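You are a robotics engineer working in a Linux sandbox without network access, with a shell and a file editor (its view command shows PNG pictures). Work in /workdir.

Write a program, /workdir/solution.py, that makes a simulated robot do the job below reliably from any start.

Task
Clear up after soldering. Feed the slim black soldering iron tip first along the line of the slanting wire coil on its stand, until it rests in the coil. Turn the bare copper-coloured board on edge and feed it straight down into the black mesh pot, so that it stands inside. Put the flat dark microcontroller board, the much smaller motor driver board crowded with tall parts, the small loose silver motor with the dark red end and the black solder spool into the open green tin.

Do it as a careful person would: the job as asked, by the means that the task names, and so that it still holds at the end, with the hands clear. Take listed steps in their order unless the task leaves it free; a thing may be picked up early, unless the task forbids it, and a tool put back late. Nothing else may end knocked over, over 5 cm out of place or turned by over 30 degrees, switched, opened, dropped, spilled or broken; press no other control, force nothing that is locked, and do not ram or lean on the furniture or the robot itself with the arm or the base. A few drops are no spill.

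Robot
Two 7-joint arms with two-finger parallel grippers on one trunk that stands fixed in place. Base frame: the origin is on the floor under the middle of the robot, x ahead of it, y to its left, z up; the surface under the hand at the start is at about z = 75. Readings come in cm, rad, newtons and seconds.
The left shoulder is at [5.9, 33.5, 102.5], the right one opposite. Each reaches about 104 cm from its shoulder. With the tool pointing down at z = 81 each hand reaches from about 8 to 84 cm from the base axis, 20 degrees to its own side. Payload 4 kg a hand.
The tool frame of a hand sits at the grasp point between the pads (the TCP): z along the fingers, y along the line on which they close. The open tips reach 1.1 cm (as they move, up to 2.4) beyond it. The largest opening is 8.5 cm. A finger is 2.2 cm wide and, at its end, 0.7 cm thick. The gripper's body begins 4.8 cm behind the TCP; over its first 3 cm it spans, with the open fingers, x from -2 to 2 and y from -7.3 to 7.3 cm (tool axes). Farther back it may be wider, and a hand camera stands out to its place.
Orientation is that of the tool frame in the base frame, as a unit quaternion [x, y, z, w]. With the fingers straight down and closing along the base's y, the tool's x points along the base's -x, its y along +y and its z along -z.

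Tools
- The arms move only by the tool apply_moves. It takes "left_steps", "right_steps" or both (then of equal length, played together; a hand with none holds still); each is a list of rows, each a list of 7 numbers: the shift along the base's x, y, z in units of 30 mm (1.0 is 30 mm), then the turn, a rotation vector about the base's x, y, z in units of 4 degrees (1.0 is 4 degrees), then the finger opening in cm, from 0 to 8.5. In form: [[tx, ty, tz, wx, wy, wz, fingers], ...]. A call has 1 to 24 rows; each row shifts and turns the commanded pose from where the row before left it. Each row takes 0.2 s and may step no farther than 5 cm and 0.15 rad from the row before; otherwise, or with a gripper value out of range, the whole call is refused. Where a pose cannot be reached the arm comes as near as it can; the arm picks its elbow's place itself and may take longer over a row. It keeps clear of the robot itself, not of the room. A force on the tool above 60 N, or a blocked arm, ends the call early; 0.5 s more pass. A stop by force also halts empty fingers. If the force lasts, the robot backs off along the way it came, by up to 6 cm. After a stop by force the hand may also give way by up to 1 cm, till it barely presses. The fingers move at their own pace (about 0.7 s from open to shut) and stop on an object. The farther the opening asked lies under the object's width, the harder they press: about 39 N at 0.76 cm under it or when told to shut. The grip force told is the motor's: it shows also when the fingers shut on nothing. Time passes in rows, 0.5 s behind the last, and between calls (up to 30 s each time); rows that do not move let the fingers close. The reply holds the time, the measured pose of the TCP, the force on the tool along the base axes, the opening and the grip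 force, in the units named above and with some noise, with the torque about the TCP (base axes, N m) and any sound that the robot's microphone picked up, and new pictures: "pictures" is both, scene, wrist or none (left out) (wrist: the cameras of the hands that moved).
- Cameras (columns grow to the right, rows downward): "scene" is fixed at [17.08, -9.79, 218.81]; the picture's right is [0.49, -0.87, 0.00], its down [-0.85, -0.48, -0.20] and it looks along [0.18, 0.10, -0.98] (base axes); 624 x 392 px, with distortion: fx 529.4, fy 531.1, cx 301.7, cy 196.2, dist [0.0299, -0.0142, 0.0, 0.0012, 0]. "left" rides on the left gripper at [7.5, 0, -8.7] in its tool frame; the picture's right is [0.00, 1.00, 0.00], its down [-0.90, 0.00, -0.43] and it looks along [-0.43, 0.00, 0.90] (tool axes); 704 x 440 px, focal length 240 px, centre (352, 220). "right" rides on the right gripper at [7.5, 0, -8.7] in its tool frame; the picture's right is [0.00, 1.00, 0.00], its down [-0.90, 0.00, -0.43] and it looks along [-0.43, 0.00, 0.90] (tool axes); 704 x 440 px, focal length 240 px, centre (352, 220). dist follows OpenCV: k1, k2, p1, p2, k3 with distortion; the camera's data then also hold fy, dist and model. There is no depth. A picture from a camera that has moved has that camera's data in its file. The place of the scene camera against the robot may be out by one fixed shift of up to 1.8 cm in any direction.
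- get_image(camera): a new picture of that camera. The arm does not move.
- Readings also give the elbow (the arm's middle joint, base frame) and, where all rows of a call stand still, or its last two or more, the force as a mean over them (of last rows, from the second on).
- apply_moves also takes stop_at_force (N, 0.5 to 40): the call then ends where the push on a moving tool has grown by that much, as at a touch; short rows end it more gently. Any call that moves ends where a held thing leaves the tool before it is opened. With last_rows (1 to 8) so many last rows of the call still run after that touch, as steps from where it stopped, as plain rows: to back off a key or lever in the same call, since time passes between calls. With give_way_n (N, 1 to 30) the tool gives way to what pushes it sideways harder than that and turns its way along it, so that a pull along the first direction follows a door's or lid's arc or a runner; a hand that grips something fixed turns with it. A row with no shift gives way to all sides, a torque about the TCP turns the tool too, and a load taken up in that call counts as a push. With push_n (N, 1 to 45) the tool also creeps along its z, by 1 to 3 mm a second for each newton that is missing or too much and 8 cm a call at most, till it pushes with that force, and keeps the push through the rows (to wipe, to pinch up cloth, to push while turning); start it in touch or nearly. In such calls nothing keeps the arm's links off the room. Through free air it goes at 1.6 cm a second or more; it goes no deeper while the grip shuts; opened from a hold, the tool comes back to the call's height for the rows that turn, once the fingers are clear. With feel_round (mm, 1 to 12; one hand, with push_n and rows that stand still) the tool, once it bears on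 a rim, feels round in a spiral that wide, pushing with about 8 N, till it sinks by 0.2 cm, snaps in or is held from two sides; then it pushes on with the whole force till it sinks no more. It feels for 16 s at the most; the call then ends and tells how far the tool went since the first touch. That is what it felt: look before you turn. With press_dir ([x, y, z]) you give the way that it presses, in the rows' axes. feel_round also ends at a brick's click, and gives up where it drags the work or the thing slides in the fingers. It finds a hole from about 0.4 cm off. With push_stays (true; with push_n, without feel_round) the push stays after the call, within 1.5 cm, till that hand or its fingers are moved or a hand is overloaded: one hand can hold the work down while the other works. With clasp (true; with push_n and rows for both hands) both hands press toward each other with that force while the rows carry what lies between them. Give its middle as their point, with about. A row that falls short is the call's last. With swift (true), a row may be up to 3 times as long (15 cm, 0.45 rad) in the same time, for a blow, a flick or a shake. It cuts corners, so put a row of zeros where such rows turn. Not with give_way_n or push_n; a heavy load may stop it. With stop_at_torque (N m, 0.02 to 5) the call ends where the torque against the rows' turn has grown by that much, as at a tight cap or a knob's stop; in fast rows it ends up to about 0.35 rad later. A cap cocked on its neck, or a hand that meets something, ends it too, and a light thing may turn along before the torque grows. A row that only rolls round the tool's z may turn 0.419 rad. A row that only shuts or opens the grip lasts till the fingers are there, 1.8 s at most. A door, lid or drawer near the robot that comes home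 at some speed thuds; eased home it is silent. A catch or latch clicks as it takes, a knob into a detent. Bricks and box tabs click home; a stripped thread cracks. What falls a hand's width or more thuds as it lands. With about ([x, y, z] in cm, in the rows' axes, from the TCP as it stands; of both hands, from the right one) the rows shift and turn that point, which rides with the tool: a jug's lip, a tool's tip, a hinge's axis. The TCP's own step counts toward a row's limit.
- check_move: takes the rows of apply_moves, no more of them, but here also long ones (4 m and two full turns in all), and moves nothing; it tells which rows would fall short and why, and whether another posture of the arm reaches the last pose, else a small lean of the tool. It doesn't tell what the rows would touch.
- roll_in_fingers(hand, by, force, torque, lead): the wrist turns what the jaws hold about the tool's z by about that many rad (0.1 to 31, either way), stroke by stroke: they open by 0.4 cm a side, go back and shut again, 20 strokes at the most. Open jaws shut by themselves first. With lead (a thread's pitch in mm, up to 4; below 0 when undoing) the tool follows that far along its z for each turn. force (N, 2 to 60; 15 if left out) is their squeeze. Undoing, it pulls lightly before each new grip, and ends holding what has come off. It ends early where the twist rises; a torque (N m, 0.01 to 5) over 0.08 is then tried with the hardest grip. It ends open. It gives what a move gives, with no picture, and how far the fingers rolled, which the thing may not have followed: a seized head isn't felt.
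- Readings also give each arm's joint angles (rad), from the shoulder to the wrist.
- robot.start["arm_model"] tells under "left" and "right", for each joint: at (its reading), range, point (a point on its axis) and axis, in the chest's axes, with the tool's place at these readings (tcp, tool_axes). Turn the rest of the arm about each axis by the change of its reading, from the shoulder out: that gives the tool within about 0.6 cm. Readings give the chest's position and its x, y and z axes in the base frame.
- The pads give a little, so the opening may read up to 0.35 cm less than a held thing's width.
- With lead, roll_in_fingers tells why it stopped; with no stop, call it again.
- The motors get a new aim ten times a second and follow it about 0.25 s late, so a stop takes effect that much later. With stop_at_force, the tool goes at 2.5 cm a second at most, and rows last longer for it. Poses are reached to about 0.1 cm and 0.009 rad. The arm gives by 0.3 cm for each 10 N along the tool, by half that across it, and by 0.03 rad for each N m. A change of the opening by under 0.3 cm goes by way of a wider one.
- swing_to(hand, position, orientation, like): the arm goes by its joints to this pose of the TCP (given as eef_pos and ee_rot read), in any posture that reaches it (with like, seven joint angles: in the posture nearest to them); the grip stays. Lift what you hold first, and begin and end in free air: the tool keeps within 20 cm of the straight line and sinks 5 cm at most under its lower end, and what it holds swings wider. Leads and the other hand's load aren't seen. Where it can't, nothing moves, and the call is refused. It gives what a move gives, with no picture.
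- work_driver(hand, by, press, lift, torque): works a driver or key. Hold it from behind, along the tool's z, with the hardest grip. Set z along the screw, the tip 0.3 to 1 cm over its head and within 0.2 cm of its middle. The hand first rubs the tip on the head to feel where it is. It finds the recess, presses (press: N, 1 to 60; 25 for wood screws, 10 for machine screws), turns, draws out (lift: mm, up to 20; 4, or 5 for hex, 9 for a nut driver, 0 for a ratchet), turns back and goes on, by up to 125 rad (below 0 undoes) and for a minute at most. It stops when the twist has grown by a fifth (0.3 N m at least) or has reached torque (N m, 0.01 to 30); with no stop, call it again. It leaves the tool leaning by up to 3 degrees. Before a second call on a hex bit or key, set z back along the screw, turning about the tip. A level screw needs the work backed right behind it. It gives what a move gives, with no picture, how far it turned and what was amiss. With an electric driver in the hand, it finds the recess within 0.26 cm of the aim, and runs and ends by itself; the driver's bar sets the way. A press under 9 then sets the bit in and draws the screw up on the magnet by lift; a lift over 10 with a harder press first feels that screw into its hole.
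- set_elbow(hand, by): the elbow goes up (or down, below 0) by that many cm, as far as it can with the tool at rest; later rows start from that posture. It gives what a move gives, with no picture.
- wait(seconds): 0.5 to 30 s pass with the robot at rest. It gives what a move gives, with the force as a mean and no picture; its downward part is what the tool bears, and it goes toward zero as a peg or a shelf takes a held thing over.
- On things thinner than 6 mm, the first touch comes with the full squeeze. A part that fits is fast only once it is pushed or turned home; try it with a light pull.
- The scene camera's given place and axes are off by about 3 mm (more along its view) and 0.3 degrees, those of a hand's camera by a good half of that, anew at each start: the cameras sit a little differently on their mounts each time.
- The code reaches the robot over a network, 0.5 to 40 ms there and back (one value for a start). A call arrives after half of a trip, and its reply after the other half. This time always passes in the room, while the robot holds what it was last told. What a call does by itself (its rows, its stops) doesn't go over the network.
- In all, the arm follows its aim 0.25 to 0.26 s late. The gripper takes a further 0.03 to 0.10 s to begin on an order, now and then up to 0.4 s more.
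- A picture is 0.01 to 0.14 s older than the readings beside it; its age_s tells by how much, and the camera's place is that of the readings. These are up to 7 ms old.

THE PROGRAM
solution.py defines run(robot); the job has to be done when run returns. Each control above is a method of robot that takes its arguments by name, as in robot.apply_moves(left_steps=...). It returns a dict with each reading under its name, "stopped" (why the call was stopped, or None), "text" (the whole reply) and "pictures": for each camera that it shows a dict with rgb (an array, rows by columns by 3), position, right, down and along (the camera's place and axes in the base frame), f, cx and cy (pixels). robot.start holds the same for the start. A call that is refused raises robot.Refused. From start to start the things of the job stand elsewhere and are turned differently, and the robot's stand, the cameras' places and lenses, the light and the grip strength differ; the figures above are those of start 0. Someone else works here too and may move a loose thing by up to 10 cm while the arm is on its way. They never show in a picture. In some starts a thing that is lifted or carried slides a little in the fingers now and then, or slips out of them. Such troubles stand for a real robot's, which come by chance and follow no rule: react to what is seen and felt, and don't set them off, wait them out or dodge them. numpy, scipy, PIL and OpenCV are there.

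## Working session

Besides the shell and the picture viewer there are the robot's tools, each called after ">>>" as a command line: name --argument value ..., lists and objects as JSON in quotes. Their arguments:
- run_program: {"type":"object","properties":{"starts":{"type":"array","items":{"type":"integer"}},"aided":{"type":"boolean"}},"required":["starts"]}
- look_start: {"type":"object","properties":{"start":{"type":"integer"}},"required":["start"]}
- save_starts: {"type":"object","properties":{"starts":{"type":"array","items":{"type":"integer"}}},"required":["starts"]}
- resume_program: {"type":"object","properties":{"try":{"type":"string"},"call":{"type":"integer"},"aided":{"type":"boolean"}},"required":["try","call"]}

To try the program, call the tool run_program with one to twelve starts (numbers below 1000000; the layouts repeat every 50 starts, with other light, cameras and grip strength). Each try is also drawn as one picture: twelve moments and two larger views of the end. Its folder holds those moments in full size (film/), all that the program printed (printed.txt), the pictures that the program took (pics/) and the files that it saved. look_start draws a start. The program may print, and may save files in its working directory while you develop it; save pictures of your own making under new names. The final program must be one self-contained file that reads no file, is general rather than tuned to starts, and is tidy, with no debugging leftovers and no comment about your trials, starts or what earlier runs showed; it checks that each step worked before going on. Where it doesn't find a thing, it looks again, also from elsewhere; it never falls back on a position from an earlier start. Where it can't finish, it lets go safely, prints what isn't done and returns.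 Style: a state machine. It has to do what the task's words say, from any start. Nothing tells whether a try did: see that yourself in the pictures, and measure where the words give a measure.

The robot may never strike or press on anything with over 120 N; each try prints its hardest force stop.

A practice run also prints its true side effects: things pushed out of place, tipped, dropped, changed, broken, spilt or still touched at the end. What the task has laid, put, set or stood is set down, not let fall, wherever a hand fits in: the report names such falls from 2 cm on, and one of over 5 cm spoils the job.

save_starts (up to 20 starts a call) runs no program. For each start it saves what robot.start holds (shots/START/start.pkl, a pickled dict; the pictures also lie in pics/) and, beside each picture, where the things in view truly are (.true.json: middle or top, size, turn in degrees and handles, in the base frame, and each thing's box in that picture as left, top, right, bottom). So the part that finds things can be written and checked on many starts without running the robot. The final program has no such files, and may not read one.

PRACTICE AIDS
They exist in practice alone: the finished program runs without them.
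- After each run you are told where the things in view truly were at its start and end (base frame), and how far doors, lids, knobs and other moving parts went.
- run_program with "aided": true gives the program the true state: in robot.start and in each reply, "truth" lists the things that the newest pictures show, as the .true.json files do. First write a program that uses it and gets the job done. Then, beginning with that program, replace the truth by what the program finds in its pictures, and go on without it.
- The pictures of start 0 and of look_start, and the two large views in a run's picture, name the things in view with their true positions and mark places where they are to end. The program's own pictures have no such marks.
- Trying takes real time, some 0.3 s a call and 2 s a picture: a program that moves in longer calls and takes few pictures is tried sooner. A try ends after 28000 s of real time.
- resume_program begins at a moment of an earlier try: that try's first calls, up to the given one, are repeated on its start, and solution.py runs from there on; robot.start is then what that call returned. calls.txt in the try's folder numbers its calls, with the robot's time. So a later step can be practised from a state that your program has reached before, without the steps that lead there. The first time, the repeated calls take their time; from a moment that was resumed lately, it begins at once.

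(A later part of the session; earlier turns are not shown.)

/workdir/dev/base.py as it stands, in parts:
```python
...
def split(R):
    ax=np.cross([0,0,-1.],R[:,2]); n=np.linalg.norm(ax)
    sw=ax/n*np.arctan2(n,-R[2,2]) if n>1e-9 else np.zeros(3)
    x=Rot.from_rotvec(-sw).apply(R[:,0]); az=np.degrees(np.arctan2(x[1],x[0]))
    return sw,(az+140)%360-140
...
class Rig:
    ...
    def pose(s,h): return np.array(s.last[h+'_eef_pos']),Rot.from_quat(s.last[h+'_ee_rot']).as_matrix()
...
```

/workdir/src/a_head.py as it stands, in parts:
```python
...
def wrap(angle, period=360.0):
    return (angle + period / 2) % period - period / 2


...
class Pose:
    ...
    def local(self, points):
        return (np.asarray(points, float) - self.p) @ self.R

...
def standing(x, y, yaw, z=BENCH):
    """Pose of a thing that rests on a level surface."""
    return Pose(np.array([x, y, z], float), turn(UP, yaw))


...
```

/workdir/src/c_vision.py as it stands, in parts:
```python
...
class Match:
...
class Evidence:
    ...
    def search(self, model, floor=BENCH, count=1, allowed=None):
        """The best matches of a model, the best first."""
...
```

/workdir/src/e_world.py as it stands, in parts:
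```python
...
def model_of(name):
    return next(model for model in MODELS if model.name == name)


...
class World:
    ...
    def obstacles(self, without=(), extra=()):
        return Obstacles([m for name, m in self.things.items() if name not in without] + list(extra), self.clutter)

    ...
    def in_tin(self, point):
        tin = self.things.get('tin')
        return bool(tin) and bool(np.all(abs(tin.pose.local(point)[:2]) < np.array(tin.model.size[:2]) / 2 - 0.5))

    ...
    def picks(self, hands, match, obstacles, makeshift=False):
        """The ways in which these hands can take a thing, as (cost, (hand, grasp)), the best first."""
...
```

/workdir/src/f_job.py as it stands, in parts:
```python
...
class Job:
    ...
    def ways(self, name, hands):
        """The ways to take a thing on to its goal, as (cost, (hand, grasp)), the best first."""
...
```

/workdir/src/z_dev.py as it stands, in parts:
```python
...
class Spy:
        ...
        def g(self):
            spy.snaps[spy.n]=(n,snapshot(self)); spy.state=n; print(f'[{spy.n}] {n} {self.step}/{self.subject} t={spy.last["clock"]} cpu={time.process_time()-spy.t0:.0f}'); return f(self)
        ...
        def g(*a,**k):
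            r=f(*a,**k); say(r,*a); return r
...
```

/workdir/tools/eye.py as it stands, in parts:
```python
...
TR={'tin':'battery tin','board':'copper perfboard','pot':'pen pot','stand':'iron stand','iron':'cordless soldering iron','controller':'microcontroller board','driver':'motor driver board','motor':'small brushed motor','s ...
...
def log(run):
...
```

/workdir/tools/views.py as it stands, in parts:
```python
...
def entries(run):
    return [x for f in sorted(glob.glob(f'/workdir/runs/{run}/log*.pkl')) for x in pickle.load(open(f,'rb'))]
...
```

>>> run_program --starts '[304,309,316,321,326,333]' --aided true

```text
start 304: the program ran to its end; ended at 1214 s after 901 calls; force stops 0; side effects: battery tin was pushed out of place; solder spool was dropped, not set down; solder spool was let fall 7 cm into its place; picture: runs/047_start304/film.png
truly, at the start (base frame, cm): cordless soldering iron middle [38.8, -8.8, 75.6], turned -90.0 degrees; iron stand coil top [57.0, -6.0, 76.2], turned -90.0 degrees; copper perfboard middle [49.1, -18.2, 75.1], turned 101.0 degrees; pen pot top [47.5, -36.3, 75.4], turned 94.0 degrees; microcontroller board middle [39.3, 0.5, 75.7], turned 88.0 degrees; battery tin top [50.1, 19.6, 75.4], turned 89.0 degrees; motor driver board middle [67.5, 20.0, 76.4], turned -64.0 degrees; small brushed motor middle [51.8, 33.3, 76.2], turned 112.0 degrees; solder spool middle [47.9, 45.2, 76.7], turned -61.0 degrees; battery tin middle [50.1, 19.6, 77.5], turned 89.0 degrees; iron stand middle [57.0, -8.0, 78.2], turned -90.0 degrees; pen pot middle [47.5, -36.3, 79.9], turned 94.0 degrees; earphone splitter middle [66.6, 32.4, 75.3], turned 165.0 degrees; transmitter power switch middle [74.6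, 13.9, 81.0], slid to 0.0 (shut 0.0, open 0.8); clockwise propeller middle [84.1, 33.4, 98.0], turned -90.0 degrees; data cable middle [67.6, -16.2, 75.3]
truly, at the end (base frame, cm): cordless soldering iron middle [38.8, -8.8, 75.6], turned -90.0 degrees; iron stand coil top [57.0, -6.0, 76.2], turned -90.0 degrees; copper perfboard middle [49.1, -18.2, 75.1], turned 101.0 degrees; pen pot top [47.5, -36.3, 75.4], turned 94.0 degrees; microcontroller board middle [55.4, 14.2, 75.8], turned 141.0 degrees; battery tin top [55.5, 20.2, 76.5], turned 129.0 degrees; motor driver board middle [52.9, 18.5, 77.8], turned -144.0 degrees; small brushed motor middle [56.7, 23.7, 77.4], turned -49.0 degrees; solder spool middle [51.1, 23.2, 77.5], turned -68.0 degrees; iron stand middle [57.0, -8.0, 78.2], turned -90.0 degrees; anticlockwise propeller middle [64.6, 62.9, 98.0], turned -98.0 degrees; data cable middle [67.6, -16.2, 75.3]; front left motor middle [64.6, 62.9, 94.8], turned to 0.0 degrees (shut 0.0, open 360.0); usb plug middle [72.3, -11.2, 75.4], turned 17.0 degrees; pen pot middle [47.5, -36.3, 79.9], turned 94.0 degrees; battery tin middle [55.3, 20.4, 78.6], turned 129.0 degrees
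truly, parts that move: transmitter power switch slides from 0 (shut) to 8 (open) mm: 0 at the start, 0 to 0 on the way, 0 at the end; front left motor turns from 0 (shut) to 360 (open) degrees: 0 at the start, 0 to 0 on the way, 0 at the end; front right motor turns from 0 (shut) to 360 (open) degrees: -0 at the start, -0.5 to -0 on the way, -0.5 at the end; roll trim slider slides from -8 (shut) to 8 (open) mm: -0 at the start, -0 to -0 on the way, -0 at the end; pitch stick turns from 0 (shut) to 24 (open) degrees: 0 at the start, 0 to 0 on the way, 0 at the end; roll gimbal turns from 0 (shut) to 24 (open) degrees: -0 at the start, -0 to -0 on the way, -0 at the end; sprung minus contact slides from 0 (shut) to 5 (open) mm: -0 at the start, -0 to -0 on the way, -0 at the end; kitchen scale tare button slides from 0 (shut) to 2 (open) mm: -0 at the start, -0 to -0 on the way, -0 at the end
 in send
    self.readings.update(self.robot.apply_moves(**{f'{self.side}_steps': rows}, **options))
                         ~~~~~~~~~~~~~~~~~~~~~~^^^^^^^^^^^^^^^^^^^^^^^^^^^^^^^^^^^^^^^^^^^
  File "solution.py", line 2309, in apply_moves
    s.n+=1; rep=s.note(s.r.apply_moves(**k)); h='left' if 'left_steps' in k else 'right'
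                ~~~~~~^^^^^^^^^^^^^^^^^^^^^^
  File "solution.py", line 2292, in note
    if s.n>LIMIT+(RESUME[0] if RESUME else 0): raise RuntimeError('call limit')
                                               ^^^^^^^^^^^^^^^^^^^^^^^^^^^^^^^^
RuntimeError: call limit

setbacks {'controller': 9, 'driver': 2, 'motor': 1, 'spool': 7} done 4 cpu 341

start 309: the program ran to its end; ended at 1026 s after 901 calls; force stops 0; side effects: dc motor was dropped, not set down; microcontroller board was let fall 5 cm into its place; small brushed motor was let fall 7 cm into its place; picture: runs/047_start309/film.png
truly, at the start (base frame, cm): cordless soldering iron middle [48.8, -8.8, 75.6], turned -90.0 degrees; iron stand coil top [67.0, -6.0, 76.2], turned -90.0 degrees; copper perfboard middle [52.3, -37.5, 75.1], turned -150.0 degrees; pen pot top [61.3, -20.0, 75.4], turned -141.0 degrees; microcontroller board middle [50.3, 3.5, 75.7], turned 102.0 degrees; battery tin top [62.4, 19.3, 75.4], turned -14.0 degrees; motor driver board middle [59.6, 1.7, 76.4], turned -93.0 degrees; small brushed motor middle [54.4, 43.9, 76.2], turned 10.0 degrees; solder spool middle [77.4, 24.7, 76.7], turned 17.0 degrees; pen pot middle [61.3, -20.0, 79.9], turned -141.0 degrees; battery tin middle [62.4, 19.3, 77.5], turned -14.0 degrees; iron stand middle [67.0, -8.0, 78.2], turned -90.0 degrees; data cable middle [77.6, -16.2, 75.3]; earphone splitter middle [76.6, 32.4, 75.3], turned 165.0 degrees; anticlockwise propeller middle [73.9, 58.5, 98.0], turned -90.0 degrees; front left motor middle [73.9, 58.5, 94.8], turned to 0.0 degrees (shut 0.0, open 360.0)
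truly, at the end (base frame, cm): cordless soldering iron middle [48.8, -8.8, 75.6], turned -90.0 degrees; iron stand coil top [67.0, -6.0, 76.2], turned -90.0 degrees; copper perfboard middle [52.3, -37.5, 75.1], turned -150.0 degrees; pen pot top [61.3, -20.0, 75.4], turned -141.0 degrees; microcontroller board middle [61.6, 4.0, 76.9], turned 71.0 degrees; battery tin top [62.4, 19.3, 75.4], turned -14.0 degrees; motor driver board middle [59.7, 1.8, 76.4], turned -87.0 degrees; small brushed motor middle [68.9, 18.3, 76.5], turned 4.0 degrees; solder spool middle [77.4, 24.7, 76.7], turned 17.0 degrees; pen pot middle [61.3, -20.0, 79.9], turned -141.0 degrees; anticlockwise propeller middle [73.9, 58.5, 98.0], turned -90.0 degrees; front left motor middle [73.9, 58.5, 94.8], turned to 0.0 degrees (shut 0.0, open 360.0); iron stand middle [67.0, -8.0, 78.2], turned -90.0 degrees; battery tin middle [62.4, 19.3, 77.5], turned -14.0 degrees
truly, parts that move: front left motor turns from 0 (shut) to 360 (open) degrees: 0 at the start, 0 to 0 on the way, 0 at the end; transmitter power switch slides from 0 (shut) to 8 (open) mm: 0 at the start, 0 to 0 on the way, 0 at the end; yaw trim slider slides from -8 (shut) to 8 (open) mm: -0 at the start, -0 to -0 on the way, -0 at the end; roll trim slider slides from -8 (shut) to 8 (open) mm: -0 at the start, -0 to -0 on the way, -0 at the end; pitch stick turns from 0 (shut) to 24 (open) degrees: 0 at the start, 0 to 0 on the way, 0 at the end; kitchen scale tare button slides from 0 (shut) to 2 (open) mm: -0 at the start, -0 to -0 on the way, -0 at the end; sprung minus contact slides from 0 (shut) to 5 (open) mm: -0 at the start, -0 to -0 on the way, -0 at the end; iron power switch slides from 0 (shut) to 6 (open) mm: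 0 at the start, 0 to 0 on the way, 0 at the end
 in send
    self.readings.update(self.robot.apply_moves(**{f'{self.side}_steps': rows}, **options))
                         ~~~~~~~~~~~~~~~~~~~~~~^^^^^^^^^^^^^^^^^^^^^^^^^^^^^^^^^^^^^^^^^^^
  File "solution.py", line 2309, in apply_moves
    s.n+=1; rep=s.note(s.r.apply_moves(**k)); h='left' if 'left_steps' in k else 'right'
                ~~~~~~^^^^^^^^^^^^^^^^^^^^^^
  File "solution.py", line 2292, in note
    if s.n>LIMIT+(RESUME[0] if RESUME else 0): raise RuntimeError('call limit')
                                               ^^^^^^^^^^^^^^^^^^^^^^^^^^^^^^^^
RuntimeError: call limit

setbacks {'controller': 10, 'driver': 9, 'motor': 5} done 2 cpu 239

start 316: the program ran to its end; ended at 980 s after 837 calls; force stops 0; side effects: driver board was dropped, not set down; dc motor was dropped, not set down; solder spool was dropped, not set down; motor driver board was let fall 6 cm into its place; small brushed motor was let fall 7 cm into its place; solder spool was let fall 7 cm into its place; picture: runs/047_start316/film.png
truly, at the start (base frame, cm): cordless soldering iron middle [38.8, -3.8, 75.6], turned -90.0 degrees; iron stand coil top [57.0, -1.0, 76.2], turned -90.0 degrees; copper perfboard middle [39.6, -13.2, 75.1], turned 167.0 degrees; pen pot top [47.0, -24.4, 75.4], turned -124.0 degrees; microcontroller board middle [45.6, 9.2, 75.7], turned -118.0 degrees; battery tin top [43.1, 26.3, 75.4], turned -44.0 degrees; motor driver board middle [57.3, 8.3, 76.4], turned -5.0 degrees; small brushed motor middle [57.2, 24.1, 76.2], turned -127.0 degrees; solder spool middle [55.0, 44.7, 76.7], turned 68.0 degrees; pen pot middle [47.0, -24.4, 79.9], turned -124.0 degrees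; iron stand middle [57.0, -3.0, 78.2], turned -90.0 degrees; battery tin middle [43.1, 26.3, 77.5], turned -44.0 degrees; data cable middle [67.6, -11.2, 75.3]; usb plug middle [72.3, -6.2, 75.4], turned 17.0 degrees; transmitter power switch middle [74.6, 18.9, 81.0], slid to 0.0 (shut 0.0, open 0.8); earphone splitter middle [66.6, 37.4, 75.3], turned 165.0 degrees
truly, at the end (base frame, cm): cordless soldering iron middle [38.8, -3.8, 75.6], turned -90.0 degrees; iron stand coil top [57.0, -1.0, 76.2], turned -90.0 degrees; copper perfboard middle [39.6, -13.2, 75.1], turned 167.0 degrees; pen pot top [47.0, -24.4, 75.4], turned -124.0 degrees; microcontroller board middle [44.7, 22.2, 76.1], turned -152.0 degrees; battery tin top [43.2, 26.3, 75.4], turned -44.0 degrees; motor driver board middle [45.6, 29.9, 76.8], turned -162.0 degrees; small brushed motor middle [50.7, 24.8, 76.5], turned 172.0 degrees; solder spool middle [48.7, 25.2, 77.2], turned 22.0 degrees; pen pot middle [47.0, -24.4, 79.9], turned -124.0 degrees; anticlockwise propeller middle [63.9, 63.5, 98.0], turned -90.0 degrees; battery tin middle [43.2, 26.3, 77.5], turned -44.0 degrees; earphone splitter middle [66.6, 37.4, 75.3], turned 165.0 degrees
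truly, parts that move: transmitter power switch slides from 0 (shut) to 8 (open) mm: 0 at the start, 0 to 0 on the way, 0 at the end; front left motor turns from 0 (shut) to 360 (open) degrees: 0 at the start, 0 to 0 on the way, 0 at the end; front right motor turns from 0 (shut) to 360 (open) degrees: -0 at the start, -0 to -0 on the way, -0 at the end; yaw trim slider slides from -8 (shut) to 8 (open) mm: -0 at the start, -0 to -0 on the way, -0 at the end; roll trim slider slides from -8 (shut) to 8 (open) mm: -0 at the start, -0 to -0 on the way, -0 at the end; throttle stick turns from -24 (shut) to 24 (open) degrees: -24 at the start, -24 to -24 on the way, -24 at the end; pitch stick turns from 0 (shut) to 24 (open) degrees: 0 at the start, 0 to 0 on the way, 0 at the end; roll gimbal turns from 0 (shut) to 24 (open) degrees: -0 at the start, -0 to -0 on the way, -0 at the end
setbacks {'controller': 3, 'driver': 1, 'motor': 10, 'spool': 10} done 4 cpu 231

start 321: the program ran to its end; ended at 950 s after 811 calls; force stops 0; side effects: dc motor was dropped, not set down; solder spool was dropped, not set down; small brushed motor was let fall 7 cm into its place; solder spool was let fall 7 cm into its place; picture: runs/047_start321/film.png
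truly, at the start (base frame, cm): cordless soldering iron middle [48.8, -8.8, 75.6], turned -90.0 degrees; iron stand coil top [67.0, -6.0, 76.2], turned -90.0 degrees; copper perfboard middle [49.0, -29.1, 75.1], turned 9.0 degrees; pen pot top [65.7, -18.3, 75.4], turned 52.0 degrees; microcontroller board middle [53.8, -18.4, 75.7], turned 36.0 degrees; battery tin top [56.1, 20.8, 75.4], turned 56.0 degrees; motor driver board middle [54.8, -1.7, 76.4], turned -116.0 degrees; small brushed motor middle [66.2, 49.3, 76.2], turned -7.0 degrees; solder spool middle [58.2, 45.7, 76.7], turned -112.0 degrees; battery tin middle [56.1, 20.8, 77.5], turned 56.0 degrees; pen pot middle [65.7, -18.3, 79.9], turned 52.0 degrees; iron stand middle [67.0, -8.0, 78.2], turned -90.0 degrees
truly, at the end (base frame, cm): cordless soldering iron middle [48.8, -8.8, 75.6], turned -90.0 degrees; iron stand coil top [67.0, -6.0, 76.2], turned -90.0 degrees; copper perfboard middle [49.0, -29.1, 75.1], turned 9.0 degrees; pen pot top [65.7, -18.3, 75.4], turned 52.0 degrees; microcontroller board middle [55.3, 17.2, 76.1], turned 12.0 degrees; battery tin top [56.1, 20.8, 75.4], turned 57.0 degrees; motor driver board middle [54.5, 23.3, 76.6], turned 74.0 degrees; small brushed motor middle [56.3, 12.9, 76.8], turned 58.0 degrees; solder spool middle [55.1, 27.5, 77.6], turned -123.0 degrees; anticlockwise propeller middle [73.9, 58.5, 98.0], turned -90.0 degrees; front left motor middle [73.9, 58.5, 94.8], turned to 0.0 degrees (shut 0.0, open 360.0); battery tin middle [56.1, 20.8, 77.5], turned 57.0 degrees; pen pot middle [65.7, -18.3, 79.9], turned 52.0 degrees
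truly, parts that move: front left motor turns from 0 (shut) to 360 (open) degrees: 0 at the start, 0 to 0 on the way, 0 at the end; front right motor turns from 0 (shut) to 360 (open) degrees: -0 at the start, -0 to -0 on the way, -0 at the end; transmitter power switch slides from 0 (shut) to 8 (open) mm: 0 at the start, 0 to 0 on the way, 0 at the end; roll trim slider slides from -8 (shut) to 8 (open) mm: -0 at the start, -0 to -0 on the way, -0 at the end; pitch stick turns from 0 (shut) to 24 (open) degrees: 0 at the start, 0 to 0 on the way, 0 at the end; sprung minus contact slides from 0 (shut) to 5 (open) mm: -0 at the start, -0 to -0 on the way, -0 at the end; kitchen scale tare button slides from 0 (shut) to 2 (open) mm: -0 at the start, -0 to -0 on the way, -0 at the end; iron power switch slides from 0 (shut) to 6 (open) mm: 0 at the start, 0 to 0 on the way, 0 at the end
setbacks {'controller': 1, 'driver': 1, 'motor': 10, 'spool': 10} done 4 cpu 231

start 326: the program ran to its end; ended at 945 s after 794 calls; force stops 0; side effects: dc motor was dropped, not set down; solder spool was dropped, not set down; small brushed motor was let fall 7 cm into its place; solder spool was let fall 7 cm into its place; picture: runs/047_start326/film.png
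truly, at the start (base frame, cm): cordless soldering iron middle [48.8, -8.8, 75.6], turned -90.0 degrees; iron stand coil top [67.0, -6.0, 76.2], turned -90.0 degrees; copper perfboard middle [47.7, -17.5, 75.1], turned 149.0 degrees; pen pot top [54.9, -46.2, 75.4], turned 37.0 degrees; microcontroller board middle [53.0, -0.6, 75.7], turned 77.0 degrees; battery tin top [55.6, 20.6, 75.4], turned 29.0 degrees; motor driver board middle [74.5, 13.8, 76.4], turned -80.0 degrees; small brushed motor middle [49.2, 52.6, 76.2], turned -70.0 degrees; solder spool middle [49.2, 34.8, 76.7], turned 175.0 degrees; battery tin middle [55.6, 20.6, 77.5], turned 29.0 degrees; iron stand middle [67.0, -8.0, 78.2], turned -90.0 degrees; earphone splitter middle [76.6, 32.4, 75.3], turned 165.0 degrees; pen pot middle [54.9, -46.2, 79.9], turned 37.0 degrees
truly, at the end (base frame, cm): cordless soldering iron middle [48.8, -8.8, 75.6], turned -90.0 degrees; iron stand coil top [67.0, -6.0, 76.2], turned -90.0 degrees; copper perfboard middle [47.7, -17.5, 75.1], turned 149.0 degrees; pen pot top [54.9, -46.2, 75.4], turned 37.0 degrees; microcontroller board middle [54.2, 19.3, 76.0], turned -113.0 degrees; battery tin top [55.6, 20.6, 75.4], turned 29.0 degrees; motor driver board middle [54.7, 24.2, 76.8], turned -49.0 degrees; small brushed motor middle [51.9, 16.2, 77.1], turned -9.0 degrees; solder spool middle [50.0, 19.5, 77.2], turned 144.0 degrees; pen pot middle [54.9, -46.2, 79.9], turned 37.0 degrees; anticlockwise propeller middle [73.9, 58.5, 98.0], turned -90.0 degrees; battery tin middle [55.6, 20.6, 77.5], turned 29.0 degrees
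truly, parts that move: front left motor turns from 0 (shut) to 360 (open) degrees: 0 at the start, 0 to 0 on the way, 0 at the end; transmitter power switch slides from 0 (shut) to 8 (open) mm: 0 at the start, 0 to 0 on the way, 0 at the end; yaw trim slider slides from -8 (shut) to 8 (open) mm: -0 at the start, -0 to -0 on the way, -0 at the end; roll trim slider slides from -8 (shut) to 8 (open) mm: -0 at the start, -0 to -0 on the way, -0 at the end; pitch stick turns from 0 (shut) to 24 (open) degrees: 0 at the start, 0 to 0 on the way, 0 at the end; sprung minus contact slides from 0 (shut) to 5 (open) mm: -0 at the start, -0 to -0 on the way, -0 at the end; kitchen scale tare button slides from 0 (shut) to 2 (open) mm: -0 at the start, -0 to -0 on the way, -0 at the end; iron power switch slides from 0 (shut) to 6 (open) mm: 0 at the start, 0 to 0 on the way, 0 at the end
setbacks {'controller': 1, 'driver': 1, 'motor': 10, 'spool': 10} done 4 cpu 234

start 333: the program ran to its end; ended at 566 s after 407 calls; force stops 0; side effects: driver board was dropped, not set down; solder spool was dropped, not set down; motor driver board was let fall 7 cm into its place; solder spool was let fall 7 cm into its place; picture: runs/047_start333/film.png
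truly, at the start (base frame, cm): cordless soldering iron middle [43.8, -13.8, 75.6], turned -90.0 degrees; iron stand coil top [62.0, -11.0, 76.2], turned -90.0 degrees; copper perfboard middle [50.6, -37.5, 75.1], turned 167.0 degrees; pen pot top [61.7, -52.7, 75.4], turned 95.0 degrees; microcontroller board middle [53.1, -5.9, 75.7], turned 12.0 degrees; battery tin top [63.7, 14.4, 75.4], turned -9.0 degrees; motor driver board middle [56.1, 2.9, 76.4], turned -147.0 degrees; small brushed motor middle [42.1, 17.0, 76.2], turned 164.0 degrees; solder spool middle [48.1, 22.9, 76.7], turned 36.0 degrees; iron stand middle [62.0, -13.0, 78.2], turned -90.0 degrees; data cable middle [72.6, -21.2, 75.3]; pen pot middle [61.7, -52.7, 79.9], turned 95.0 degrees; battery tin middle [63.7, 14.4, 77.5], turned -9.0 degrees; usb plug middle [77.3, -16.2, 75.4], turned 17.0 degrees
truly, at the end (base frame, cm): cordless soldering iron middle [43.8, -13.8, 75.6], turned -90.0 degrees; iron stand coil top [62.0, -11.0, 76.2], turned -90.0 degrees; copper perfboard middle [50.6, -37.5, 75.1], turned 167.0 degrees; pen pot top [61.7, -52.7, 75.4], turned 95.0 degrees; microcontroller board middle [68.1, 15.2, 76.1], turned 83.0 degrees; battery tin top [63.7, 14.3, 75.4], turned -10.0 degrees; motor driver board middle [62.2, 10.1, 76.8], turned 170.0 degrees; small brushed motor middle [61.8, 17.8, 76.5], turned -9.0 degrees; solder spool middle [66.7, 9.7, 77.1], turned 4.0 degrees; pen pot middle [61.7, -52.7, 79.9], turned 95.0 degrees
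truly, parts that move: front left motor turns from 0 (shut) to 360 (open) degrees: 0 at the start, 0 to 0 on the way, 0 at the end; transmitter power switch slides from 0 (shut) to 8 (open) mm: 0 at the start, 0 to 0 on the way, 0 at the end; roll trim slider slides from -8 (shut) to 8 (open) mm: -0 at the start, -0 to -0 on the way, -0 at the end; yaw trim slider slides from -8 (shut) to 8 (open) mm: -0 at the start, -0 to -0 on the way, -0 at the end; pitch stick turns from 0 (shut) to 24 (open) degrees: 0 at the start, 0 to 0 on the way, 0 at the end; kitchen scale tare button slides from 0 (shut) to 2 (open) mm: -0 at the start, -0 to -0 on the way, -0 at the end; sprung minus contact slides from 0 (shut) to 5 (open) mm: -0 at the start, -0 to -0 on the way, -0 at the end; test button slides from 0 (shut) to 3 (open) mm: -0 at the start, -0 to -0 on the way, -0 at the end
setbacks {'controller': 2, 'driver': 1, 'motor': 1, 'spool': 2} done 6 cpu 204
```

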